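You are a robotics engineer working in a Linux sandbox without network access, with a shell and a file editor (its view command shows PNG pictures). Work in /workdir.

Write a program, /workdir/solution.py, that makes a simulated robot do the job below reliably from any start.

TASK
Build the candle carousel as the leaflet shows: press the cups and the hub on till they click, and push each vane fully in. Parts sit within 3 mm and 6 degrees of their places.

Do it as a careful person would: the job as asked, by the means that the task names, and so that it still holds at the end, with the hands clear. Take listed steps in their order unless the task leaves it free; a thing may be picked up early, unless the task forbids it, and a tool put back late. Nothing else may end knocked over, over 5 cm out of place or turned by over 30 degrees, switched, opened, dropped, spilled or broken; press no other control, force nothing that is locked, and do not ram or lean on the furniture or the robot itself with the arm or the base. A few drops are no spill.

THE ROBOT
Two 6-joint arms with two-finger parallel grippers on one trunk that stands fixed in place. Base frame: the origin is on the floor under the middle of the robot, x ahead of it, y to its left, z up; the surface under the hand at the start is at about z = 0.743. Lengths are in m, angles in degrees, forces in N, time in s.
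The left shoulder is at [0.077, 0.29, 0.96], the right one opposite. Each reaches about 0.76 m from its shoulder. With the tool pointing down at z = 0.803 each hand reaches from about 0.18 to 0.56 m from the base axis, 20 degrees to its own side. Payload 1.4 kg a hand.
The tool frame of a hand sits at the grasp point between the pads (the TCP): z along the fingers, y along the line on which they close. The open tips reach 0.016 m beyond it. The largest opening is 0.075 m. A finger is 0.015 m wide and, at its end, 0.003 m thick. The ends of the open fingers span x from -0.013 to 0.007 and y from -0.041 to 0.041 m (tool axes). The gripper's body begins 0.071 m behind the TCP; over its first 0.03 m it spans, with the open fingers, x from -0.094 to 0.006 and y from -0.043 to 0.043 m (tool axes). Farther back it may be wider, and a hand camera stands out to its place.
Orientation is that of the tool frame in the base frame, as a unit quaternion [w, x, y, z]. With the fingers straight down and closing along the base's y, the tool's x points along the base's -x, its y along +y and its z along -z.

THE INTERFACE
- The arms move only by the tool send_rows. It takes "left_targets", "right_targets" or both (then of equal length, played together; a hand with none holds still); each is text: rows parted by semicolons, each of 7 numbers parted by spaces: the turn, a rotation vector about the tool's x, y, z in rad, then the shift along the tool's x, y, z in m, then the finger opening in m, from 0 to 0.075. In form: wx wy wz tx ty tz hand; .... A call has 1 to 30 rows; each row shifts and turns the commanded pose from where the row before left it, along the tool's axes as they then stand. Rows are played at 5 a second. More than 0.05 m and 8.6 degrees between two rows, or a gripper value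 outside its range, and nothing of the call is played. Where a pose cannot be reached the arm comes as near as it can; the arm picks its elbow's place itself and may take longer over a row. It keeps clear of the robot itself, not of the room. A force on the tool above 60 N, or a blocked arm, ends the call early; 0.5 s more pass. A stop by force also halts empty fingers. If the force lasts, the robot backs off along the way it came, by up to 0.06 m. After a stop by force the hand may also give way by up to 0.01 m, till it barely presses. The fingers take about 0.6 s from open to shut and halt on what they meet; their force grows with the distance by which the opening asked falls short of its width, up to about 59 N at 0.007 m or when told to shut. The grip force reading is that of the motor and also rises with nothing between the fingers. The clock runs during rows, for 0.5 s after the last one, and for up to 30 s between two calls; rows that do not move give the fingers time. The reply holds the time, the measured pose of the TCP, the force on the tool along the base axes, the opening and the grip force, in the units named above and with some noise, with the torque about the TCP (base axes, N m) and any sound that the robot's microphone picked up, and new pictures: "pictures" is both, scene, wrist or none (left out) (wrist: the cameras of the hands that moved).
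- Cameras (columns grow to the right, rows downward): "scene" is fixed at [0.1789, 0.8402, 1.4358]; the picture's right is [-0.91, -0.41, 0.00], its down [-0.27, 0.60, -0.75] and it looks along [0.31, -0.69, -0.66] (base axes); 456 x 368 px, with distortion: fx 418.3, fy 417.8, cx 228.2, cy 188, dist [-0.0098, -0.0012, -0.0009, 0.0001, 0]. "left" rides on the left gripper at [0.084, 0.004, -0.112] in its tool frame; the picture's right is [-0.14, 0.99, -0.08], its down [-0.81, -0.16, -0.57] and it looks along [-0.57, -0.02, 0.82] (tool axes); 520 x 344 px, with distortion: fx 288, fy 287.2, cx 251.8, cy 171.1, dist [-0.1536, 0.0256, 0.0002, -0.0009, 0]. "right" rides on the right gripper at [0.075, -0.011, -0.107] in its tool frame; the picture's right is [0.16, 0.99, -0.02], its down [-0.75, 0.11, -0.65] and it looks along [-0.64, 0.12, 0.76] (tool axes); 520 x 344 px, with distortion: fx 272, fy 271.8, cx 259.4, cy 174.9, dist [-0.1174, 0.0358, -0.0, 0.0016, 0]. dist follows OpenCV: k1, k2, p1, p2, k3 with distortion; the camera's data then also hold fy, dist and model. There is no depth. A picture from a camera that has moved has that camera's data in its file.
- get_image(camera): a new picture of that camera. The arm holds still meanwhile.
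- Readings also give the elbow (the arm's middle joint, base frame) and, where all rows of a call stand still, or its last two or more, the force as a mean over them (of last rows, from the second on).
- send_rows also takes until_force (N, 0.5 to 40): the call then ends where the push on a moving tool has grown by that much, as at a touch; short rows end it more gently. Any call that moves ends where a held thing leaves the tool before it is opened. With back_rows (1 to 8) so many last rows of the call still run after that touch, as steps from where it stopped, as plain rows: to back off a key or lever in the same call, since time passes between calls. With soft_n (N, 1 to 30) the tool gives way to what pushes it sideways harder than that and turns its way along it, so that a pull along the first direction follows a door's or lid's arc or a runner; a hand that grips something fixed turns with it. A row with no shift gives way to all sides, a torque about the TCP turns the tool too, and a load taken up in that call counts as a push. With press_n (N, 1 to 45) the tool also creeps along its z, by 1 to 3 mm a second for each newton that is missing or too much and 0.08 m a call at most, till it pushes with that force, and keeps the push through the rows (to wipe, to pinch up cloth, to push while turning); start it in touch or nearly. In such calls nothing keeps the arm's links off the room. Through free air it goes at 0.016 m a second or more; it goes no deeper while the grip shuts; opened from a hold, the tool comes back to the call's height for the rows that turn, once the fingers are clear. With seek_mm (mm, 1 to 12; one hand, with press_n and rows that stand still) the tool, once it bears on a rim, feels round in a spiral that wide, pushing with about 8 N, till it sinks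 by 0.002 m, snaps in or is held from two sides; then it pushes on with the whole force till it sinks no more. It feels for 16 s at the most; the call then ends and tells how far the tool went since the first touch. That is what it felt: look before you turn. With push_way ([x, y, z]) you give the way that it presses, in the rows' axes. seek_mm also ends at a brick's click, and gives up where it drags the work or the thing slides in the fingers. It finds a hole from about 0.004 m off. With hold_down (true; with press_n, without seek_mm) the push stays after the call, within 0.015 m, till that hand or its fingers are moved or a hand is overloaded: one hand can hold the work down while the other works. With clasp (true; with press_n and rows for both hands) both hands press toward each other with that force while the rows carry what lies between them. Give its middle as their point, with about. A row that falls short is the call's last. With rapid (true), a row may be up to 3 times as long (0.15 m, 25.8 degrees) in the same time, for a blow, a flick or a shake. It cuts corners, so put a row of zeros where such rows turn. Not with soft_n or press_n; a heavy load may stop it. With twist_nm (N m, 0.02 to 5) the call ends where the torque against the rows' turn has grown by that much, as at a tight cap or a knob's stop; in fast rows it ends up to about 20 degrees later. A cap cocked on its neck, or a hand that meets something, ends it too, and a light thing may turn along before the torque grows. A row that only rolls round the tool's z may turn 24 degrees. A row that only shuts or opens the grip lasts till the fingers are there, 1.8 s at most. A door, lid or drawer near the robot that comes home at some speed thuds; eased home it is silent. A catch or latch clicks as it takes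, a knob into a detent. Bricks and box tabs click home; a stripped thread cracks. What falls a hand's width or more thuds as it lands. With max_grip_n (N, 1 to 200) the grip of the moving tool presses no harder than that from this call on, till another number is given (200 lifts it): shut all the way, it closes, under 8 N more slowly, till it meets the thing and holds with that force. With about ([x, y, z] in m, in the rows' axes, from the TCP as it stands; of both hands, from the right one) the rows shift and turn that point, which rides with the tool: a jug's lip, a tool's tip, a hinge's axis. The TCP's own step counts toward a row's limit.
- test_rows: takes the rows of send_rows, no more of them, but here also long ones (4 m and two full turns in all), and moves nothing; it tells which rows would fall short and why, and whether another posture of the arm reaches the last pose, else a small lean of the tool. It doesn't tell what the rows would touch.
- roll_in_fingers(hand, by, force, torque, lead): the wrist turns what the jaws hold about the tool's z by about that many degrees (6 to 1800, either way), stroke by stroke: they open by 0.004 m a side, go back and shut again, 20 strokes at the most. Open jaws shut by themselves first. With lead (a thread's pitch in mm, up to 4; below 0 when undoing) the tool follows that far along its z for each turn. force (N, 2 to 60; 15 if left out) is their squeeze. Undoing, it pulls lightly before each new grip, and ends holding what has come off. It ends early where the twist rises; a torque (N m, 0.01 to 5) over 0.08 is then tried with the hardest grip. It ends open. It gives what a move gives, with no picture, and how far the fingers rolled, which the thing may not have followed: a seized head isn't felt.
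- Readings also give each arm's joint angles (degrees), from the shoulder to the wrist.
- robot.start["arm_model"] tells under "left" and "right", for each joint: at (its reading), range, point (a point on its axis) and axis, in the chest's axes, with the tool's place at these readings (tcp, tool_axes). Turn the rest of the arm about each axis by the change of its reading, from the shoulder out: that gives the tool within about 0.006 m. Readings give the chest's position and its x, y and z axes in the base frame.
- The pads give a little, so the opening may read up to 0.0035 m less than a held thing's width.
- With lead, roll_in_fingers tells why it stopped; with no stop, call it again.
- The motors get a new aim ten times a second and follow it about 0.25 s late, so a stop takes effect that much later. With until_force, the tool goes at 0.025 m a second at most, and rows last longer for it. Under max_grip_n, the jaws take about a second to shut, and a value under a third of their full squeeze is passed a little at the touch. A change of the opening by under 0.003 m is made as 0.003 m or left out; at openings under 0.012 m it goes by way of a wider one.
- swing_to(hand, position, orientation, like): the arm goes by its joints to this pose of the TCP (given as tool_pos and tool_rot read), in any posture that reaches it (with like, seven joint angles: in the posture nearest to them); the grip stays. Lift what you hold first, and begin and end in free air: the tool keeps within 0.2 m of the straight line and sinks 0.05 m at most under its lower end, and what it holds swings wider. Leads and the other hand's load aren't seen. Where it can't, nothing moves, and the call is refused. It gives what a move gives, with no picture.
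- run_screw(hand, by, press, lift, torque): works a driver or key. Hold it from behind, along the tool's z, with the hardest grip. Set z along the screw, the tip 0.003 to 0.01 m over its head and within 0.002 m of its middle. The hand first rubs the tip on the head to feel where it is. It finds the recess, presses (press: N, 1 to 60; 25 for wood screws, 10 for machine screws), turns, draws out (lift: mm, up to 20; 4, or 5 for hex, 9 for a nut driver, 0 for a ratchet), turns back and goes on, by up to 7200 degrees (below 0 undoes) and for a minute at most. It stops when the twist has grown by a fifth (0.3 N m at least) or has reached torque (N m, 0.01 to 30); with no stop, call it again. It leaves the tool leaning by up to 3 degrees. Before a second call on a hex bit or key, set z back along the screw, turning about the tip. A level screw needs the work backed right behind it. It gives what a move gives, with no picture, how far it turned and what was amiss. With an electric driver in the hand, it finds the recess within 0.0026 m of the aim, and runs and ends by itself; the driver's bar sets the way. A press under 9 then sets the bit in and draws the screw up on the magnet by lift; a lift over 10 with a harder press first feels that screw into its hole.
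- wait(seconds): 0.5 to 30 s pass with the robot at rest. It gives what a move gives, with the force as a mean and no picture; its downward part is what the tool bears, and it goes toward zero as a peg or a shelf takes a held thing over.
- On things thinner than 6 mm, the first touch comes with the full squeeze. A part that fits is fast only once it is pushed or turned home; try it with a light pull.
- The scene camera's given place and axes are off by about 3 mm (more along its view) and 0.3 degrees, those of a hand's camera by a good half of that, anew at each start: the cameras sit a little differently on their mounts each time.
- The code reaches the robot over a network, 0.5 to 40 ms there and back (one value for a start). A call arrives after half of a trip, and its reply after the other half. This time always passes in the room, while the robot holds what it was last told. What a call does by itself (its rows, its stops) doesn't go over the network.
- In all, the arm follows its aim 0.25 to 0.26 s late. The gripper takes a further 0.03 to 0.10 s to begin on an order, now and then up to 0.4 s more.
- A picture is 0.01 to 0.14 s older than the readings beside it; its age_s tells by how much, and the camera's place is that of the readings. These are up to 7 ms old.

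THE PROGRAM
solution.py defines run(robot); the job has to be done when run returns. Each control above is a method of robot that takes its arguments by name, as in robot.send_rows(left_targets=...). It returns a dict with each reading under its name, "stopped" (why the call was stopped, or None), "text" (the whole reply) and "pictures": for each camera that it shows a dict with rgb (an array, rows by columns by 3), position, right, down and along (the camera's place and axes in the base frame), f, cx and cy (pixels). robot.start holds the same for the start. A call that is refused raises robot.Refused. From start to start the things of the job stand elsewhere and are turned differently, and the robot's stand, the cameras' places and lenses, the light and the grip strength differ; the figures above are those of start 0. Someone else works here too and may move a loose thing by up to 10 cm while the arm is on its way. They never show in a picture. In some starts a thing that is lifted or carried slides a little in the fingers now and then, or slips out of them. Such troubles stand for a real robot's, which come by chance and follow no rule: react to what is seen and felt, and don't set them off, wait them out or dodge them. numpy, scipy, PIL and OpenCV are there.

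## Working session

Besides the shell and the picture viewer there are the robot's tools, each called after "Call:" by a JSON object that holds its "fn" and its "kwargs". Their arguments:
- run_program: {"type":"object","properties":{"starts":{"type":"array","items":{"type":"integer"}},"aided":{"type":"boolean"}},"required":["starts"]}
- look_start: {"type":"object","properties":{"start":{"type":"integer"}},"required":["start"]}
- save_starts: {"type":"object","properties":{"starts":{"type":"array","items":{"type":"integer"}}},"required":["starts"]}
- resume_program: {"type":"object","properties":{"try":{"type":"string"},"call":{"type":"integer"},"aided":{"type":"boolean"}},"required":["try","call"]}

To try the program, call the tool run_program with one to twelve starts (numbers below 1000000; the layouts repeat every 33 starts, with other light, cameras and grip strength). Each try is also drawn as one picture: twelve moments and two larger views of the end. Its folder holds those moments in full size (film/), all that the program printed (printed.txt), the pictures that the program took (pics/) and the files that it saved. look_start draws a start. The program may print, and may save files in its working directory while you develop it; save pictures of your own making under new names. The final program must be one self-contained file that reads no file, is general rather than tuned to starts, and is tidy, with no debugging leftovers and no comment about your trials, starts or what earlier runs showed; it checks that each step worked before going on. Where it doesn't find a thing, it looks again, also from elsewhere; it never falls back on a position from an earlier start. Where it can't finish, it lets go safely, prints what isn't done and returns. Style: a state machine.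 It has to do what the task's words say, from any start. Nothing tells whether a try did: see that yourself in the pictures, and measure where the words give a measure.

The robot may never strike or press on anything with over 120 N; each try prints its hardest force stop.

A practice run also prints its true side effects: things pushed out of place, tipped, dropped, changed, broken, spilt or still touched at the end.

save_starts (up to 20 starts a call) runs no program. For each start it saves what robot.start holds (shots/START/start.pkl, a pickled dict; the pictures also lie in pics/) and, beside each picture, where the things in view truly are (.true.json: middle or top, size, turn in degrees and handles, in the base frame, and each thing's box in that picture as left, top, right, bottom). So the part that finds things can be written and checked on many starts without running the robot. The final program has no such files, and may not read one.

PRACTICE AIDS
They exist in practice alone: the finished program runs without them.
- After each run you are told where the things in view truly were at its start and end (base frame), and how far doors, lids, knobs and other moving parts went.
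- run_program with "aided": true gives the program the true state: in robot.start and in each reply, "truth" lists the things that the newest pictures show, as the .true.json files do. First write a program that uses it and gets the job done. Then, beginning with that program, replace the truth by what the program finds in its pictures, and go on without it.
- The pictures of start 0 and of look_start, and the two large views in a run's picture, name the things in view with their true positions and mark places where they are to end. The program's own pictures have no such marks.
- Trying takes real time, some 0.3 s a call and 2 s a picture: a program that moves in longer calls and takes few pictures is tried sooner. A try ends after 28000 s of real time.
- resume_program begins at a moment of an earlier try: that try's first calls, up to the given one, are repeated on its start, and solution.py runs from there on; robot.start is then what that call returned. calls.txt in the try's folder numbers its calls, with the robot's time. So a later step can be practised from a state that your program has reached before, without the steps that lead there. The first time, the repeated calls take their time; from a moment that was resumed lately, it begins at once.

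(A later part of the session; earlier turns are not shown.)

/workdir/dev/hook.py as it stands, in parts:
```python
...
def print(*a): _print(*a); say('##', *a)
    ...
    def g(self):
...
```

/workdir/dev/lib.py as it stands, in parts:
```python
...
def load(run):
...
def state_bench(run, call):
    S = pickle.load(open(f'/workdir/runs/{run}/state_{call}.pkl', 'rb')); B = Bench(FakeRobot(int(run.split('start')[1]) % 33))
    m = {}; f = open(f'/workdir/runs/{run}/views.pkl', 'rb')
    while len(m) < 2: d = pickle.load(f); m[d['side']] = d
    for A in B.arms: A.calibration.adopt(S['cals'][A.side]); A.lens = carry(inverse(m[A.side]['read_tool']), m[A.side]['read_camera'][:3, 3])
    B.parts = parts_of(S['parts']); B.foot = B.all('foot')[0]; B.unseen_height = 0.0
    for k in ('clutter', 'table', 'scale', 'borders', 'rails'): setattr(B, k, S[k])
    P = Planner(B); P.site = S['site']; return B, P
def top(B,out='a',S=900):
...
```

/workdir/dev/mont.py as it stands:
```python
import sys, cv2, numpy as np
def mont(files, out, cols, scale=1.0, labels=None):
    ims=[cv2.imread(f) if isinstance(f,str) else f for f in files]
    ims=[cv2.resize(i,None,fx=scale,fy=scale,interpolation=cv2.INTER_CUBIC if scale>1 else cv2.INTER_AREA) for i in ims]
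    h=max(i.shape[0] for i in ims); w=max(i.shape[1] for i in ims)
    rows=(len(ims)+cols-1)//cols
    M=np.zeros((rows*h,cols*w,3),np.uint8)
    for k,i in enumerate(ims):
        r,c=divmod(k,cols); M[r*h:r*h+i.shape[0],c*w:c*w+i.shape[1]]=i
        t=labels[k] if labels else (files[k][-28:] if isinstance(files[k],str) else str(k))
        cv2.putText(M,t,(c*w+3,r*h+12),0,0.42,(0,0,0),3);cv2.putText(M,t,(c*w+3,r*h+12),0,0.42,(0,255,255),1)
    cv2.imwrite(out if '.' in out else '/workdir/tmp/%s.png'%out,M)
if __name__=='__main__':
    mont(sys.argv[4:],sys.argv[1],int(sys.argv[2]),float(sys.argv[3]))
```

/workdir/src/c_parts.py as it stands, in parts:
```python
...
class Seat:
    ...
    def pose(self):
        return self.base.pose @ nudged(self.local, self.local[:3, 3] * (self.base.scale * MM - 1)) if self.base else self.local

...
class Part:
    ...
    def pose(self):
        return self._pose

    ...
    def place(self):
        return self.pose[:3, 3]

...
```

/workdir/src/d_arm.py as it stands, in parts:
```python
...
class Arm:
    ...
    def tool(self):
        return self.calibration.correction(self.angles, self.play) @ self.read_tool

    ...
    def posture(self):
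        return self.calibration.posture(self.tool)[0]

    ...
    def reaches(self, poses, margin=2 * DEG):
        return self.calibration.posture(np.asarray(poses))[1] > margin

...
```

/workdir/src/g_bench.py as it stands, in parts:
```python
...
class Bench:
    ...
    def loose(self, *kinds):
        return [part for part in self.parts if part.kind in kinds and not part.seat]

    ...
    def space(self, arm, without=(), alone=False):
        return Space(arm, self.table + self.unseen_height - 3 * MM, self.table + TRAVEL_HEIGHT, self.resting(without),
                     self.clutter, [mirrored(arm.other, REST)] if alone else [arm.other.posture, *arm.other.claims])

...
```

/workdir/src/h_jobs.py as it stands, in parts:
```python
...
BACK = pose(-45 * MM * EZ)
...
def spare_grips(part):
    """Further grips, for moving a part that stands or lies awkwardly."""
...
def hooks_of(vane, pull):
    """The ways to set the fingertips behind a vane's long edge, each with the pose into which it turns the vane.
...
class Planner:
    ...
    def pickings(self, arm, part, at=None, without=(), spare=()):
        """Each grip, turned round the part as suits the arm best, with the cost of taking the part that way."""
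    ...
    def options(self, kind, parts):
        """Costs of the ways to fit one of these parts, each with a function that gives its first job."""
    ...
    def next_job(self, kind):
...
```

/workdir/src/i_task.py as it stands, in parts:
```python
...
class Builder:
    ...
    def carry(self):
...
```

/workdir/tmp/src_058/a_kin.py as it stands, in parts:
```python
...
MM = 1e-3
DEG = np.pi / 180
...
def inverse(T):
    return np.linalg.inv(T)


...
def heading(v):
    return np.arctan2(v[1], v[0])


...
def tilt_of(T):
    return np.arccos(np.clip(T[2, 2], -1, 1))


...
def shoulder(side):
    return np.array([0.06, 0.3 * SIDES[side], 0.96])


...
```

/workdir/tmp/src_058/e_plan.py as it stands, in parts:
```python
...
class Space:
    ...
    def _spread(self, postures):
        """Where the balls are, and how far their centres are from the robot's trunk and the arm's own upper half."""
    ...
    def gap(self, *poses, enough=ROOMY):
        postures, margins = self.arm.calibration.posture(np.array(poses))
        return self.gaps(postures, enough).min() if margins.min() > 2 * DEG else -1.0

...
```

```bash
cd /workdir/dev && cat rk.py; for r in 054_start111 054_start112 054_start113 058_start119 058_start125; do echo == $r; grep -E "JOB (rake|carry . *vane)|JOB carry (left|right) vane|Setback|  search" ../runs/$r/dev.txt | sed -n '/vane/,$p' | cut -c1-130; done
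```

```text
from lib import *
import re
for run in sys.argv[1:]:
    R=Run(run); L=open(R.dir+'/dev.txt').read().split('\n')
    for n,l in enumerate(L):
        if 'JOB rake' in l:
            m=re.search(r'vane \[(.*?)\] -> \[(.*?)\] pitch (\d+) cost (\S+)',l); a,b=np.array(m[1].split(),float),np.array(m[2].split(),float)
            v=[re.findall(r'\[([\d, ]+)\] vane',x) for x in L[n+1:n+4]]; v=[int(i) for x in v if x for i in x[0].split(',')]
            if not v: continue
            last=max(v)
            def T(i):
                t=R.meta[i]['truth']; t=t.get('things') if isinstance(t,dict) else t
                return [(np.array(x['centre'])*1000,x['yaw'],x['tilt']) for x in t if 'vane' in x['name'] and x['centre'][2]<.85]
            b0=min(T(last),key=lambda x:length(x[0][:2]-a[:2]+(0,50)))
            aft=T(last+1)+T(last+2)
            aft=[x for x in aft if all(length(x[0]-y[0])>1.5 for y in T(last)+T(last-1)+T(last-2))] or aft
            if not aft: print(run,'lost'); continue
            b1=min(aft,key=lambda x:length(x[0][:2]-b[:2]+(0,50)))
            print(run[-3:],last,'pitch',m[3],'cost',m[4],'from',b0[0],b0[1],'plan',(b-a)[:2].round(),'true',(b1[0]-b0[0]).round(),'yaw',b1[1],'tilt',b1[2],'SETBACK' if any('Setback' in x for x in L[n:n+11]) else '')
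== 054_start111
choose t1297 c1011 JOB carry left vane [538.7 246.1 753.8] -> [470.1 -92.4 963.9] pitch 8 cost 1.0
choose t1387 c1084 JOB rake left vane [606.1 246.7 754. ] -> [556.9 248.5 754. ] pitch 30 cost 0.5
choose t1422 c1102 JOB carry left vane [559.8 243.3 752.8] -> [377.4 175.6 743.6] pitch 32 cost 1.7
choose t1470 c1132 JOB carry right vane [377.5 178.8 740.4] -> [ 479.2 -105.7  964.6] pitch 16 cost 0.3
choose t1569 c1209 JOB rake left vane [673.2 247.6 754.5] -> [553.9 248.3 754.5] pitch 45 cost 0.8
## Setback in 'review': a vane is not where it was
  search t1646 c1252 parts 20
choose t1646 c1252 JOB rake left vane [651.8 245.4 753.3] -> [596.8 244.7 753.3] pitch 25 cost 2.1
choose t1684 c1272 JOB carry left vane [532.7 376.4 754.1] -> [476.8 -80.  964.6] pitch 32 cost 1.6
choose t1778 c1345 JOB rake left vane [604.1 377.1 754.6] -> [564.8 378.9 754.6] pitch 25 cost 0.4
choose t1824 c1363 JOB carry left vane [571.1 375.7 753.2] -> [377.4 175.6 743.6] pitch 24 cost 1.9
choose t1904 c1411 JOB carry right vane [377.6 176.4 739.9] -> [ 492.7 -106.6  966.1] pitch 8 cost 0.4
choose t2001 c1488 JOB rake left vane [671.5 377.6 754.6] -> [562.2 378.5 754.6] pitch 45 cost 0.8
## Setback in 'review': a vane is not where it was
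  search t2092 c1530 parts 20
choose t2092 c1530 JOB rake left vane [664.2 378.  752.2] -> [660.1 379.2 752.2] pitch 50 cost 1.0
choose t2138 c1548 JOB rake left vane [656.4 377.3 752.9] -> [531.3 376.7 752.9] pitch 35 cost 0.8
choose t2228 c1588 JOB carry left vane [536.6 375.2 753.3] -> [429.2 103.9 743.6] pitch 16 cost 1.4
choose t2291 c1619 JOB carry left vane [426.2 103.8 739.8] -> [477.3 -79.6 966.4] pitch 32 cost 0.9
## Setback in 'choose': no way to fit a vane
  search t2430 c1714 parts 20
choose t2430 c1714 JOB rake left vane [603.3 244.1 753.3] -> [548.3 243.3 753.3] pitch 20 cost 2.0
choose t2467 c1732 JOB carry left vane [555.6 243.7 752.7] -> [414.3 173.9 743.6] pitch 32 cost 1.8
choose t2547 c1781 JOB carry left vane [415.6 174.6 740.1] -> [472.8 -85.5 966.1] pitch 16 cost 0.7
== 054_start112
choose t1118 c877 JOB carry left vane [568.6 289.4 767.7] -> [414.7  -5.5 975.1] pitch 8 cost 0.9
choose t1240 c989 JOB rake left vane [631.3 298.9 767.6] -> [572.5 291.9 767.6] pitch 35 cost 0.6
choose t1276 c1008 JOB carry left vane [577.2 287.6 766.9] -> [408.6   7.  974.4] pitch 0 cost 1.3
choose t1359 c1079 JOB rake left vane [693.4 308.7 767.8] -> [575.5 292.4 767.8] pitch 50 cost 0.9
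## Setback in 'review': a vane is not where it was
  search t1441 c1121 parts 20
choose t1441 c1121 JOB carry left vane [589.8 286.1 767.2] -> [429.6 287.  754.4] pitch 16 cost 1.8
choose t1491 c1155 JOB carry right vane [430.2 286.4 751.2] -> [430.5  -7.9 974.3] pitch 32 cost 0.8
choose t1619 c1254 JOB carry left vane [549.  418.8 767.3] -> [411.1  15.1 975.3] pitch 16 cost 0.4
choose t1716 c1336 JOB rake left vane [611.8 428.5 767.3] -> [552.9 421.5 767.3] pitch 30 cost 0.5
choose t1785 c1374 JOB carry left vane [553.2 417.8 766.5] -> [414.4  18.2 974.8] pitch 24 cost 1.1
## Setback in 'grasp': the fingers closed to 0 mm, which does not suit the vane
  search t1848 c1410 parts 20
choose t1883 c1428 JOB carry left vane [551.1 357.9 766.6] -> [409.2  10.7 975.3] pitch 8 cost 0.6
choose t1979 c1504 JOB rake left vane [674.  438.  767.5] -> [556.  421.6 767.5] pitch 45 cost 0.8
choose t2048 c1542 JOB carry left vane [558.7 416.8 767.2] -> [411.7  15.1 974.8] pitch 16 cost 0.6
## Setback in 'lift': stopped in row 6 (left hand): the held thing left the tool; the commanded pose is now the measured one
  search t2115 c1583 parts 20
choose t2115 c1583 JOB carry left vane [550.1 403.  766.2] -> [411.7  15.1 974.8] pitch 16 cost -0.7
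== 054_start113
choose t1343 c1019 JOB carry left vane [517.9 256.  766.2] -> [423.4 -76.3 978.3] pitch 8 cost 0.2
choose t1435 c1099 JOB rake left vane [585.1 260.2 766.5] -> [536.5 259.7 766.5] pitch 25 cost 0.4
choose t1476 c1120 JOB carry left vane [540.2 255.6 766.7] -> [426.1 -92.1 980.4] pitch 0 cost 0.3
choose t1572 c1198 JOB rake left vane [653.4 263.9 766.3] -> [524.8 258.6 766.3] pitch 40 cost 0.7
## Setback in 'review': a vane is not where it was
  search t1658 c1242 parts 20
choose t1658 c1242 JOB carry left vane [508.3 226.5 765.9] -> [409.8 177.6 752.2] pitch 16 cost 0.4
choose t1706 c1272 JOB carry right vane [410.  179.8 750.6] -> [441.3 -97.3 979.8] pitch 16 cost -0.1
choose t1829 c1360 JOB carry left vane [510.3 385.9 765.9] -> [425.4 -72.1 980.6] pitch 16 cost 0.2
choose t1924 c1438 JOB rake left vane [578.1 389.9 766. ] -> [519.3 388.8 766. ] pitch 20 cost 0.3
choose t2003 c1479 JOB carry left vane [522.2 384.7 766.1] -> [424.2 -74.7 981.3] pitch 16 cost 0.4
choose t2135 c1569 JOB rake left vane [645.4 393.9 766.7] -> [516.9 388.7 766.7] pitch 40 cost 0.7
choose t2216 c1608 JOB carry left vane [521.6 385.6 767.1] -> [424.4 -75.2 981.3] pitch 16 cost 0.2
== 058_start119
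choose t1158 c912 JOB carry left vane [550.5 181.8 754.5] -> [ 406.8 -130.1  967.8] pitch 8 cost 0.9
choose t1247 c983 JOB rake left vane [617.7 177.  755. ] -> [559.4 183.6 755. ] pitch 35 cost 0.6
choose t1283 c1002 JOB carry left vane [564.3 179.  754.5] -> [466.8  98.1 740.8] pitch 8 cost 1.3
choose t1332 c1036 JOB carry right vane [466.2  96.9 738.5] -> [ 413.7 -144.2  967.8] pitch 16 cost 0.1
choose t1426 c1112 JOB rake left vane [686.  172.2 754.9] -> [557.6 183.9 754.9] pitch 55 cost 1.0
## Setback in 'review': a vane is not where it was
  search t1501 c1158 parts 20
choose t1501 c1158 JOB rake left vane [610.1 174.6 754.7] -> [555.2 178.6 754.7] pitch 25 cost 2.0
choose t1538 c1177 JOB rake left vane [572.1 175.  753.7] -> [547.2 176.8 753.7] pitch 20 cost 2.1
choose t1593 c1214 JOB carry left vane [554.2 174.8 753.4] -> [ 406.1 -122.4  968.7] pitch 8 cost 1.3
choose t1744 c1325 JOB carry left vane [561.  319.3 754.4] -> [ 408.3 -119.2  968.5] pitch 16 cost 0.4
choose t1872 c1416 JOB rake left vane [628.6 314.4 754.6] -> [570.4 321.1 754.6] pitch 30 cost 0.5
choose t1940 c1459 JOB carry left vane [576.5 317.8 755.1] -> [ 408.7 -118.8  968.6] pitch 16 cost 0.2
## Setback in 'audit': a vane is not where it was
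  search t2225 c1674 parts 20
  search t2278 c1696 parts 19
choose t2463 c1811 JOB carry left vane [480.8 101.4 739.1] -> [393.   65.2 740.8] pitch 16 cost 0.2
choose t2521 c1842 JOB carry left vane [393.3  63.9 738.4] -> [ 413.2 -117.1  967.4] pitch 32 cost 0.9
choose t2597 c1911 JOB rake left vane [696.4 309.5 754.7] -> [568.1 321.1 754.7] pitch 50 cost 0.9
choose t2669 c1950 JOB carry left vane [574.3 316.3 755.1] -> [ 410.  -141.9  969. ] pitch 0 cost 0.4
## Setback in 'choose': no way to fit a vane
  search t2830 c2052 parts 20
## Setback in 'choose': no way to fit a vane
  search t2872 c2074 parts 20
## Setback in 'choose': no way to fit a vane
  search t2912 c2096 parts 20
## Setback in 'choose': no way to fit a vane
  search t2954 c2118 parts 20
## Setback in 'choose': no way to fit a vane
  search t2994 c2140 parts 20
## Setback in 'choose': no way to fit a vane
  search t3033 c2162 parts 20
## Setback in 'choose': no way to fit a vane
  search t3072 c2184 parts 20
## Setback in 'choose': no way to fit a vane
  search t3111 c2206 parts 20
## Setback in 'choose': no way to fit a vane
  search t3154 c2229 parts 20
## Setback in 'choose': no way to fit a vane
  search t3193 c2251 parts 20
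== 058_start125
choose t1460 c1054 JOB carry left vane [594.  333.6 755.6] -> [461.8 -21.8 985.1] pitch 16 cost 0.7
choose t1548 c1126 JOB rake left vane [648.2 310.7 756.1] -> [597.4 331.7 756.1] pitch 25 cost 2.0
choose t1585 c1146 JOB carry left vane [605.7 329.7 754.6] -> [472.3 -37.5 986.7] pitch 16 cost 0.9
choose t1676 c1218 JOB rake left vane [701.4 288.1 756.7] -> [602.9 331.7 756.7] pitch 45 cost 0.8
choose t1747 c1259 JOB carry left vane [607.4 323.3 755.3] -> [473.  -16.1 987.9] pitch 32 cost 1.6
choose t1861 c1349 JOB carry left vane [642.4 450.4 756.3] -> [472.6 -15.8 987.9] pitch 32 cost 1.0
## Setback in 'choose': no way to fit a vane
  search t2044 c1463 parts 20
## Setback in 'choose': no way to fit a vane
  search t2088 c1485 parts 20
## Setback in 'choose': no way to fit a vane
  search t2137 c1507 parts 20
choose t2137 c1507 JOB rake left vane [695.9 426.9 755.9] -> [672.8 436.4 755.9] pitch 35 cost 2.2
choose t2174 c1529 JOB rake left vane [676.6 436.3 755. ] -> [659.5 445.8 755. ] pitch 40 cost 1.0
choose t2204 c1552 JOB rake left vane [654.2 445.7 755. ] -> [643.3 450.4 755. ] pitch 30 cost 1.2
choose t2261 c1590 JOB carry left vane [642.4 451.7 754.9] -> [473.1 -15.9 987.6] pitch 24 cost 0.6
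choose t2483 c1723 JOB rake left vane [749.9 405.6 755.6] -> [699.  426.6 755.6] pitch 45 cost 2.4
choose t2521 c1742 JOB rake left vane [711.5 419.1 754.7] -> [660.7 440.1 754.7] pitch 45 cost 2.4
choose t2608 c1800 JOB carry left vane [660.7 438.1 754.7] -> [470.  -31.3 987.4] pitch 32 cost 1.0
```

```bash
cd /workdir/dev && OMP_NUM_THREADS=1 python3 rk.py $(cd ../runs; ls -d 053_start10[78] 054_* 058_*) 2>&1 | cut -c1-170
```

```text
111 237 pitch 30 cost 0.5 from [610. 199. 755.] -89.0 plan [-49.   2.] true [-58.  -1.   0.] yaw -102.0 tilt 0 
111 271 pitch 45 cost 0.8 from [678. 200. 755.] -89.0 plan [-119.    1.] true [-32.  -2.   0.] yaw -101.0 tilt 0 SETBACK
111 282 pitch 25 cost 2.1 from [646. 198. 755.] -101.0 plan [-55.  -1.] true [-49.  -1.   0.] yaw -101.0 tilt 0 
111 307 pitch 25 cost 0.4 from [608. 329. 755.] -89.0 plan [-39.   2.] true [-44.  -1.   0.] yaw -101.0 tilt 0 
111 345 pitch 45 cost 0.8 from [676. 330. 755.] -89.0 plan [-109.    1.] true [-12.   0.   0.] yaw -93.0 tilt 0 SETBACK
111 356 pitch 50 cost 1.0 from [664. 330. 755.] -93.0 plan [-4.  1.] true [-8. -1.  0.] yaw -94.0 tilt 0 
111 361 pitch 35 cost 0.8 from [656. 329. 755.] -94.0 plan [-125.   -1.] true [-126.   -1.    0.] yaw -102.0 tilt 0 
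111 403 pitch 20 cost 2.0 from [597. 197. 755.] -101.0 plan [-55.  -1.] true [-49.  -1.   0.] yaw -101.0 tilt 0 
112 239 pitch 35 cost 0.6 from [638. 249. 766.] -81.0 plan [-59.  -7.] true [-65. -11.   0.] yaw -93.0 tilt 0 
112 264 pitch 50 cost 0.9 from [700. 259. 766.] -81.0 plan [-118.  -16.] true [-101.  -21.    0.] yaw -80.0 tilt 0 SETBACK
112 332 pitch 30 cost 0.5 from [618. 379. 766.] -81.0 plan [-59.  -7.] true [-69. -10.   0.] yaw -94.0 tilt 0 
112 376 pitch 45 cost 0.8 from [679. 389. 766.] -79.0 plan [-118.  -16.] true [-122.  -21.    0.] yaw -91.0 tilt 0 
113 249 pitch 25 cost 0.4 from [586. 209. 765.] -87.0 plan [-49.  -0.] true [-55.  -4.   0.] yaw -99.0 tilt 0 
113 276 pitch 40 cost 0.7 from [653. 213. 765.] -87.0 plan [-129.   -5.] true [-118.  -28.    0.] yaw -56.0 tilt 0 SETBACK
113 340 pitch 20 cost 0.3 from [579. 339. 765.] -87.0 plan [-59.  -1.] true [-67.  -4.   0.] yaw -99.0 tilt 0 
113 373 pitch 40 cost 0.7 from [646. 343. 765.] -87.0 plan [-128.   -5.] true [-133.   -8.    0.] yaw -99.0 tilt 0 
114 245 pitch 30 cost 0.5 from [594. 175. 761.] -88.0 plan [-118.   -1.] true [-122.   -5.    0.] yaw -100.0 tilt 0 
114 406 pitch 25 cost 0.4 from [590. 311. 761.] -88.0 plan [-98.  -0.] true [-103.   -2.    0.] yaw -101.0 tilt 0 
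114 601 pitch 30 cost 0.6 from [ 347. -269.  747.] 128.0 plan [ 64. -83.] true [0. 0. 0.] yaw 128.0 tilt 0 SETBACK
114 610 pitch 55 cost 2.6 from [ 347. -269.  747.] 128.0 plan [-55.  -2.] true [0. 0. 0.] yaw 128.0 tilt 0 SETBACK
114 620 pitch 55 cost 2.7 from [ 347. -269.  747.] 128.0 plan [-55.  -2.] true [0. 0. 0.] yaw 128.0 tilt 0 
115 282 pitch 25 cost 0.4 from [575. 304. 761.] -89.0 plan [-108.   -1.] true [-114.   -3.    0.] yaw -101.0 tilt 0 
116 246 pitch 35 cost 0.6 from [635. 201. 760.] -92.0 plan [-109.    7.] true [-117.    4.    0.] yaw -105.0 tilt 0 
116 333 pitch 35 cost 0.6 from [640. 325. 760.] -92.0 plan [-100.    6.] true [-108.    5.    0.] yaw -105.0 tilt 0 
117 251 pitch 30 cost 0.5 from [597. 246. 762.] -92.0 plan [-108.    7.] true [-115.    5.    0.] yaw -105.0 tilt 0 
117 342 pitch 30 cost 0.5 from [603. 376. 762.] -92.0 plan [-108.    7.] true [-114.    7.    0.] yaw -105.0 tilt 0 
118 234 pitch 20 cost 0.3 from [567. 181. 758.] -88.0 plan [-120.   -3.] true [-135.   -3.    0.] yaw -101.0 tilt 0 
119 223 pitch 35 cost 0.6 from [614. 125. 752.] -94.0 plan [-58.   7.] true [-64.   4.   0.] yaw -106.0 tilt 0 
119 255 pitch 55 cost 1.0 from [682. 121. 752.] -94.0 plan [-128.   12.] true [-78.   3.   0.] yaw -97.0 tilt 0 SETBACK
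119 266 pitch 25 cost 2.0 from [604. 124. 752.] -97.0 plan [-55.   4.] true [-43.   2.   0.] yaw -103.0 tilt 0 
119 271 pitch 20 cost 2.1 from [561. 126. 752.] -103.0 plan [-25.   2.] true [-21.   0.   0.] yaw -106.0 tilt 0 
119 332 pitch 30 cost 0.5 from [624. 263. 752.] -94.0 plan [-58.   7.] true [-62.   5.   0.] yaw -107.0 tilt 0 
119 467 pitch 50 cost 0.9 from [692. 258. 752.] -94.0 plan [-128.   12.] true [-131.    8.    0.] yaw -106.0 tilt 0 
125 260 pitch 25 cost 2.0 from [629. 263. 755.] -113.0 plan [-51.  21.] true [-47.  20.   0.] yaw -116.0 tilt 0 
125 285 pitch 45 cost 0.8 from [683. 240. 755.] -113.0 plan [-98.  44.] true [-106.   40.    0.] yaw -126.0 tilt 0 
125 360 pitch 35 cost 2.2 from [678. 380. 755.] -112.0 plan [-23.  10.] true [-23.   9.   0.] yaw -114.0 tilt 0 
125 365 pitch 40 cost 1.0 from [655. 389. 755.] -114.0 plan [-17.  10.] true [-28.  13.   0.] yaw -122.0 tilt 0 
125 370 pitch 30 cost 1.2 from [627. 402. 755.] -122.0 plan [-11.   5.] true [-15.   7.   0.] yaw -125.0 tilt 0 
125 411 pitch 45 cost 2.4 from [732. 358. 755.] -112.0 plan [-51.  21.] true [-42.  15.   0.] yaw -116.0 tilt 0 
125 416 pitch 45 cost 2.4 from [690. 373. 755.] -116.0 plan [-51.  21.] true [-52.  18.   0.] yaw -115.0 tilt 0 
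128 244 pitch 40 cost 0.7 from [598.  94. 748.] -94.0 plan [-48.   6.] true [-57.   6.   0.] yaw -106.0 tilt 0 
128 271 pitch 50 cost 0.9 from [661.  89. 748.] -94.0 plan [-117.   11.] true [-125.   11.    0.] yaw -107.0 tilt 0 
128 328 pitch 30 cost 0.5 from [608. 226. 748.] -94.0 plan [-57.   6.] true [-66.   8.   0.] yaw -107.0 tilt 0 
128 357 pitch 50 cost 0.9 from [671. 221. 748.] -94.0 plan [-117.   11.] true [-124.   10.    0.] yaw -107.0 tilt 0 
131 218 pitch 35 cost 0.6 from [622. 134. 764.] -87.0 plan [-49.  -0.] true [-58.  -4.   0.] yaw -99.0 tilt 0 
131 252 pitch 50 cost 0.9 from [683. 137. 764.] -87.0 plan [-109.   -3.] true [-115.   -8.    0.] yaw -99.0 tilt 0 
131 257 pitch 20 cost 1.9 from [568. 129. 764.] -99.0 plan [-25.  -1.] true [-25.  -4.   0.] yaw -99.0 tilt 0 
131 304 pitch 30 cost 0.5 from [615. 274. 764.] -87.0 plan [-49.  -0.] true [-56.  -1.   0.] yaw -100.0 tilt 0 
131 328 pitch 45 cost 0.8 from [676. 277. 764.] -87.0 plan [-109.   -3.] true [-116.   -5.    0.] yaw -99.0 tilt 0 
137 241 pitch 25 cost 0.4 from [618. 329. 756.] -103.0 plan [-38.  12.] true [-41.  11.   0.] yaw -116.0 tilt 0 
137 266 pitch 40 cost 0.7 from [676. 315. 756.] -104.0 plan [-106.   28.] true [-114.   28.    0.] yaw -117.0 tilt 0 
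137 325 pitch 40 cost 0.7 from [649. 457. 756.] -104.0 plan [-38.  12.] true [-52.  13.   0.] yaw -114.0 tilt 0 
137 358 pitch 40 cost 2.3 from [708. 443. 756.] -104.0 plan [-54.  13.] true [-51.   9.   0.] yaw -106.0 tilt 0 
137 363 pitch 40 cost 2.3 from [657. 452. 756.] -106.0 plan [-54.  13.] true [-56.  10.   0.] yaw -105.0 tilt 0 
138 241 pitch 30 cost 0.5 from [603. 128. 756.] -104.0 plan [-47.  14.] true [-54.  16.   0.] yaw -117.0 tilt 0 
138 270 pitch 45 cost 0.8 from [665. 112. 756.] -105.0 plan [-114.   32.] true [-122.   32.    0.] yaw -117.0 tilt 0 
138 344 pitch 35 cost 0.6 from [634. 247. 756.] -104.0 plan [-56.  17.] true [-64.  17.   0.] yaw -118.0 tilt 0 
138 379 pitch 50 cost 0.9 from [696. 231. 756.] -104.0 plan [-114.   32.] true [-125.   27.    0.] yaw -118.0 tilt 0 
```

```bash
cd /workdir/dev && cat > _t.py <<'EOF'
from lib import *
ims=[]
for run,c0 in (('054_start111',1714),('058_start125',1463),('048_start104',99999)):
  c=max(x for x in (int(p.split('_')[-1][:-4]) for p in glob.glob(f'/workdir/runs/{run}/state_*')) if x<c0)
  B,P=state_bench(run,c); ims.append(top(B,S=500)); t=time.time()
  j=P.next_job('vane'); print(run,c,j and j.manner,time.time()-t)
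  for v in B.loose('vane'):
    print(v.place,tilt_of(v.pose)/DEG,heading(v.pose[:3,0])/DEG,B.table,B.foot.place)
    arm=B.arms[0]
    G=P.pickings(arm,v,spare=spare_grips(v)); sp=B.space(arm,[v],True)
    print(arm.side,[round(g.cost,1) for g in G],[round(sp.load(g.opening).gap(v.pose@g.tool,v.pose@g.tool@BACK)*1000) for g in G])
    frame=B.rails[0]; toward = np.sign((shoulder(arm.side) - v.place) @ frame[:3, 1])
    print([(round(arm.calibration.posture(v.pose@g.tool)[1]/DEG),round(sp.load(g.opening).gap(v.pose@g.tool)*1000,1)) for g,_ in hooks_of(v,toward*frame[:3,1])])
  print([round(c,1) for c,_ in P.options('vane',B.loose('vane'))])
mont(ims,'a',1)
EOF
OMP_NUM_THREADS=1 timeout 300 python3 _t.py | sed 's/np.float64//g'
```

```text
054_start111 1689 None 9.950143575668335
[0.6  0.24 0.75] 0.0 -100.82814828988936 0.7416508084196897 [ 0.49 -0.09  0.74]
left [99.0, 99.0, 99.0, 99.0, 99.0, 99.0, 99.0, 99.0, 99.0, 99.0, 99.0, 99.0, 99.0, 99.0] [-1000, -1000, -1000, -1000, -1000, -1000, -1000, -1000, -1000, -1000, -1000, -1000, -1000, -1000]
[(1, -1000.0), (19, (3.2)), (16, (2.6)), (12, (1.2)), (19, (4.1)), (25, (1.5)), (23, (1.4)), (20, (3.6)), (34, (0.5)), (33, (1.5)), (20, (3.0)), (43, (0.5)), (43, (1.2)), (20, (1.6)), (44, (0.9)), (52, (0.7)), (21, (1.7)), (43, (0.6)), (60, (0.9)), (21, (3.5)), (42, (0.6)), (63, (-1.6)), (22, (0.5)), (40, (0.6)), (54, (-15.6)), (22, (-7.9)), (39, (-7.7))]
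[99.0, 99.0, (4.1), (4.5)]
058_start125 1440 None 7.747436761856079
[0.7  0.43 0.76] 0.0 -112.50981238173199 0.7424304086104869 [ 0.49 -0.03  0.74]
left [99.0, 99.0, 99.0, 99.0, 99.0, 99.0, 99.0, 99.0, 99.0, 99.0, 99.0, 99.0, 99.0, 99.0] [-1000, -1000, -1000, -1000, -1000, -1000, -1000, -1000, -1000, -1000, -1000, -1000, -1000, -1000]
[(-37, -1000.0), (-31, -1000.0), (-7, -1000.0), (-28, -1000.0), (-23, -1000.0), (3, (4.7)), (-18, -1000.0), (-15, -1000.0), (4, (3.9)), (-9, -1000.0), (-7, -1000.0), (4, (2.9)), (3, (0.8)), (3, (1.9)), (5, (1.8)), (14, (0.6)), (11, (1.1)), (6, (0.6)), (23, (0.8)), (17, (0.1)), (8, (0.3)), (30, (0.1)), (21, (0.4)), (10, (0.2)), (36, (-14.1)), (25, (-4.1)), (12, (-3.9))]
[0.75 0.4  0.76] 0.0 -112.34769370109272 0.7424304086104869 [ 0.49 -0.03  0.74]
left [99.0, 99.0, 99.0, 99.0, 99.0, 99.0, 99.0, 99.0, 99.0, 99.0, 99.0, 99.0, 99.0, 99.0] [-1000, -1000, -1000, -1000, -1000, -1000, -1000, -1000, -1000, -1000, -1000, -1000, -1000, -1000]
[(-63, -1000.0), (-55, -1000.0), (-33, -1000.0), (-54, -1000.0), (-47, -1000.0), (-24, -1000.0), (-44, -1000.0), (-39, -1000.0), (-16, -1000.0), (-34, -1000.0), (-31, -1000.0), (-7, -1000.0), (-25, -1000.0), (-24, -1000.0), (3, (5.7)), (-17, -1000.0), (-18, -1000.0), (9, (5.1)), (-9, -1000.0), (-13, -1000.0), (10, (4.2)), (0, -1000.0), (-9, -1000.0), (12, (1.9)), (9, (-16.4)), (-5, -1000.0), (14, (-6.6))]
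[99.0, 99.0, 99.0, 99.0, 99.0, 99.0, 99.0, 99.0, (4.1), (4.2)]
048_start104 1742 None 1.5646536350250244
[0.58 0.47 0.75] 0.0 -12.453450006280331 0.7408814782093325 [0.45 0.09 0.74]
left [99.0, 99.0, 99.0, 99.0, 99.0, 99.0, 99.0, 99.0, 99.0, 99.0, 99.0, 99.0, 99.0, 99.0] [-1000, -1000, -1000, -1000, -1000, -1000, -1000, -1000, -1000, -1000, -1000, -1000, -1000, 0]
[(-15, -1000.0), (-7, -1000.0), (5, (0.1)), (-5, -1000.0), (5, (-0.1)), (5, (-0.1)), (9, (0.2)), (13, (-0.3)), (5, (-0.3)), (19, (0.3)), (21, (-0.5)), (6, (-0.5)), (28, (0.9)), (27, (-0.7)), (7, (-0.7)), (36, (0.9)), (33, (-0.8)), (8, (-0.8)), (43, (0.9)), (38, (-1.0)), (9, (-1.0)), (50, (-6.1)), (41, (-4.8)), (11, (-5.4)), (56, (-19.8)), (44, (-11.1)), (13, (-13.0))]
[0.72 0.49 0.75] 0.0 -103.47606258931391 0.7408814782093325 [0.45 0.09 0.74]
left [99.0, 99.0, 99.0, 99.0, 99.0, 99.0, 99.0, 99.0, 99.0, 99.0, 99.0, 99.0, 99.0, 99.0] [-1000, -1000, -1000, -1000, -1000, -1000, -1000, -1000, -1000, -1000, -1000, -1000, -1000, -1000]
[(-57, -1000.0), (-48, -1000.0), (-27, -1000.0), (-47, -1000.0), (-40, -1000.0), (-18, -1000.0), (-37, -1000.0), (-31, -1000.0), (-9, -1000.0), (-28, -1000.0), (-24, -1000.0), (2, -1000.0), (-18, -1000.0), (-17, -1000.0), (8, (3.9)), (-10, -1000.0), (-10, -1000.0), (9, (3.6)), (0, -1000.0), (-5, -1000.0), (11, (2.8)), (10, (-2.5)), (1, -1000.0), (12, (2.1)), (16, (-14.8)), (6, (-3.2)), (14, (-3.6))]
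[99.0, 99.0, 99.0, 99.0, 99.0, 99.0, 99.0, 99.0, (2.7), (2.7)]
```

View /workdir/tmp/a.png

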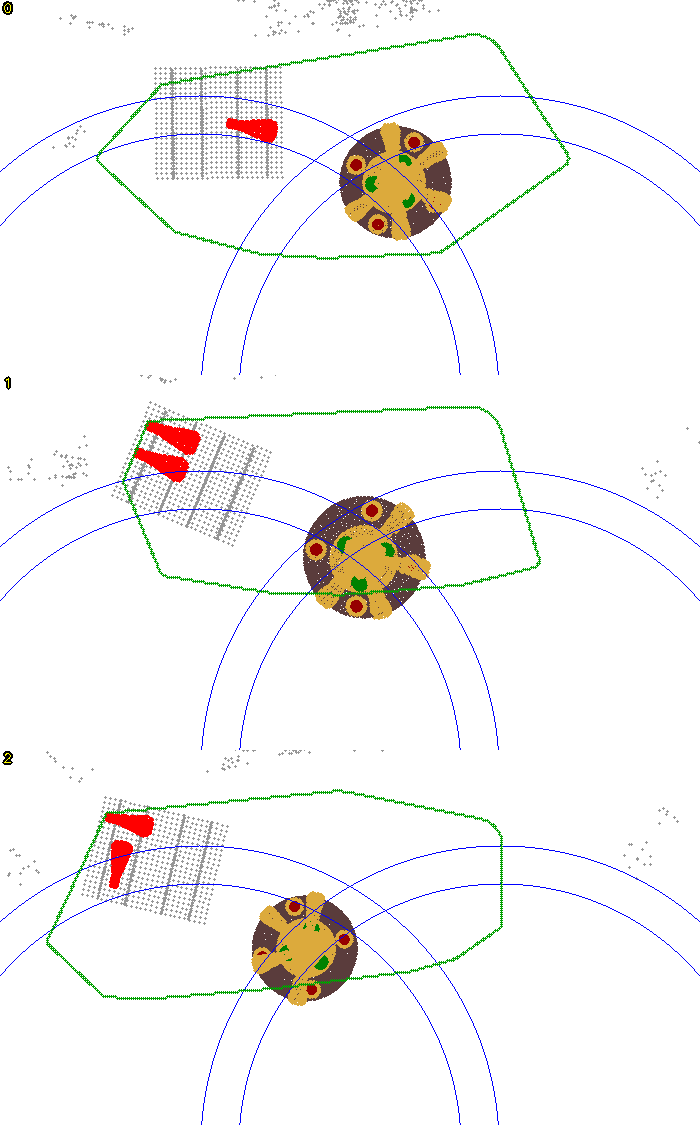

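```bash
cd /workdir/dev && cat > _t.py <<'EOF'
from lib import *
for run,c in (('054_start111',1689),('058_start125',1440)):
  B,P=state_bench(run,c)
  for v in B.loose('vane')[:1]:
    arm=B.arms[0]; sp=B.space(arm,[v],True); print(v.place[2]-B.table)
    frame=B.rails[0]; toward = np.sign((shoulder(arm.side) - v.place) @ frame[:3, 1])
    for g,_ in hooks_of(v,toward*frame[:3,1]):
        if arm.reaches(v.pose@g.tool):
            sp.load(g.opening); C,own=sp._spread(arm.calibration.posture(np.array([v.pose@g.tool]))[0]); d,i=sp.fine.query(C[0]); k=(d-sp.radii).argmin()
            print('%.2f'%g.cost,g.room,'gap %.1f'%((d-sp.radii)[k]/MM),'ball',sp.links[k],sp.centres[k]/MM,'thing',carry(inverse(v.pose),sp.fine.data[i[k]])/MM,'floor %.1f'%((C[0,:,2]-sp.radii-sp.floor).min()/MM))
EOF
OMP_NUM_THREADS=1 timeout 300 python3 _t.py | sed 's/np.float64//g'
```

```text
0.010287226554480555
1.92 0.0 gap 3.2 ball 6 [-2.   2.5 16. ] thing [53.57 21.88 -9.29] floor 5.9
1.92 0.0 gap 2.6 ball 6 [-14.53  -6.5    0.17] thing [75.8  20.32  3.71] floor 5.9
0.44 0.024 gap 1.2 ball 6 [  7.   -16.16   6.01] thing [75.19 23.26  3.71] floor 6.8
2.01 0.0 gap 4.1 ball 6 [-2.  -2.5 16. ] thing [51.56 31.68 -9.29] floor 5.7
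2.01 0.0 gap 1.5 ball 6 [-14.53  -6.5    0.17] thing [75.8  20.32  3.71] floor 5.7
0.52 0.024 gap 1.4 ball 6 [  7.   -16.16   6.01] thing [75.19 23.26  3.71] floor 6.8
2.09 0.0 gap 3.6 ball 6 [-2.  0. 16.] thing [51.56 31.68 -9.29] floor 5.5
2.09 0.0 gap 0.5 ball 6 [-14.53  -6.5    0.17] thing [75.8  20.32  3.71] floor 5.5
0.61 0.024 gap 1.5 ball 6 [  2.33 -16.08   6.54] thing [74.59 26.2   3.71] floor 6.8
2.18 0.0 gap 3.0 ball 6 [-2.  0. 16.] thing [51.56 31.68 -9.29] floor 5.4
2.18 0.0 gap 0.5 ball 6 [-14.53  -6.5    0.17] thing [75.8  20.32  3.71] floor 5.4
0.70 0.024 gap 1.2 ball 6 [  7.   -16.94   1.34] thing [75.8  20.32  3.71] floor 6.8
2.27 0.0 gap 1.6 ball 6 [-2.   2.5 16. ] thing [51.56 31.68 -9.29] floor 5.2
2.27 0.0 gap 0.9 ball 6 [-14.53  -3.25   0.17] thing [75.19 23.26  3.71] floor 5.2
0.79 0.024 gap 0.7 ball 6 [  7.   -16.94   1.34] thing [75.8  20.32  3.71] floor 6.8
2.36 0.0 gap 1.7 ball 6 [-2.   2.5 16. ] thing [51.56 31.68 -9.29] floor 5.0
2.36 0.0 gap 0.6 ball 6 [-14.53  -3.25   0.17] thing [74.59 26.2   3.71] floor 5.0
0.87 0.024 gap 0.9 ball 6 [  7.   -16.94   1.34] thing [75.8  20.32  3.71] floor 6.8
2.44 0.0 gap 3.5 ball 6 [-2.33  3.3  11.21] thing [51.56 31.68 -9.29] floor 4.9
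2.44 0.0 gap 0.6 ball 6 [-16.33  -6.5   -8.  ] thing [76.13 20.39  3.71] floor 4.9
0.96 0.024 gap 1.2 ball 6 [  2.33 -16.16   6.01] thing [73.99 29.14  3.71] floor -1.6
2.53 0.0 gap 1.3 ball 6 [-38.  36. -79.] thing [ 33.2  -61.93   3.71] floor 4.7
2.53 0.0 gap 0.8 ball 6 [-14.53   0.     0.17] thing [73.38 32.08  3.71] floor 4.7
1.05 0.024 gap 0.2 ball 6 [  6.2  -18.5   -3.17] thing [76.13 20.39  3.71] floor -15.6
2.62 0.0 gap -7.4 ball 6 [-38.  36. -79.] thing [ 33.2  -61.93   3.71] floor 4.6
2.62 0.0 gap -7.3 ball 6 [-14. -36. -79.] thing [ 90.28 -50.21   3.71] floor 4.6
0.014360939085494295
2.01 0.0 gap 4.7 ball 6 [-6.26  3.25 10.62] thing [76.19 39.13 -0.16] floor 9.8
2.09 0.0 gap 3.9 ball 6 [-2.33  2.52 15.88] thing [70.77 40.81 -2.3 ] floor 9.6
2.18 0.0 gap 2.9 ball 6 [-2.33  2.52 15.88] thing [70.77 40.81 -2.3 ] floor 9.4
0.70 0.024 gap 0.8 ball 6 [ -2.33 -14.52  15.88] thing [78.68 38.59 -0.16] floor 10.9
2.27 0.0 gap 1.9 ball 6 [ 7.   -2.52 15.88] thing [70.77 40.81 -2.3 ] floor 9.3
2.27 0.0 gap 1.8 ball 6 [-2.33  2.52 15.88] thing [70.77 40.81 -2.3 ] floor 9.3
0.79 0.024 gap 0.6 ball 6 [ -2.  -14.5  16. ] thing [78.68 38.59 -0.16] floor 10.9
2.36 0.0 gap 1.1 ball 6 [ 6.8  -3.25 11.21] thing [70.66 40.32 -0.16] floor 9.1
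2.36 0.0 gap 0.6 ball 6 [-6.26  3.25 10.62] thing [73.15 39.78 -0.16] floor 9.1
0.87 0.024 gap 0.8 ball 6 [ -2.13 -12.    15.84] thing [76.19 39.13  1.98] floor 10.9
2.44 0.0 gap 0.1 ball 6 [-2.33 -3.3  11.21] thing [60.16 42.58 -0.16] floor 8.9
2.44 0.0 gap 0.3 ball 6 [ 2.33  3.3  11.21] thing [65.69 41.39 -0.16] floor 8.9
0.96 0.024 gap 0.6 ball 6 [ -2.33 -14.52  15.88] thing [78.59 40.84  1.98] floor 0.1
2.53 0.0 gap 0.4 ball 6 [-2.33 -0.1  11.2 ] thing [60.34 43.4  -2.3 ] floor 8.8
2.53 0.0 gap 0.2 ball 6 [-10.4    0.     5.39] thing [78.68 38.59 -0.16] floor 8.8
1.05 0.024 gap 0.7 ball 6 [  2.33 -12.    16.  ] thing [76.19 39.13 -2.3 ] floor -14.1
2.62 0.0 gap -3.3 ball 6 [-38.  36. -79.] thing [ 24.62 -50.01  -0.36] floor 8.7
2.62 0.0 gap -3.1 ball 6 [-86. -36. -79.] thing [151.53 -49.94  -0.36] floor 8.7
```

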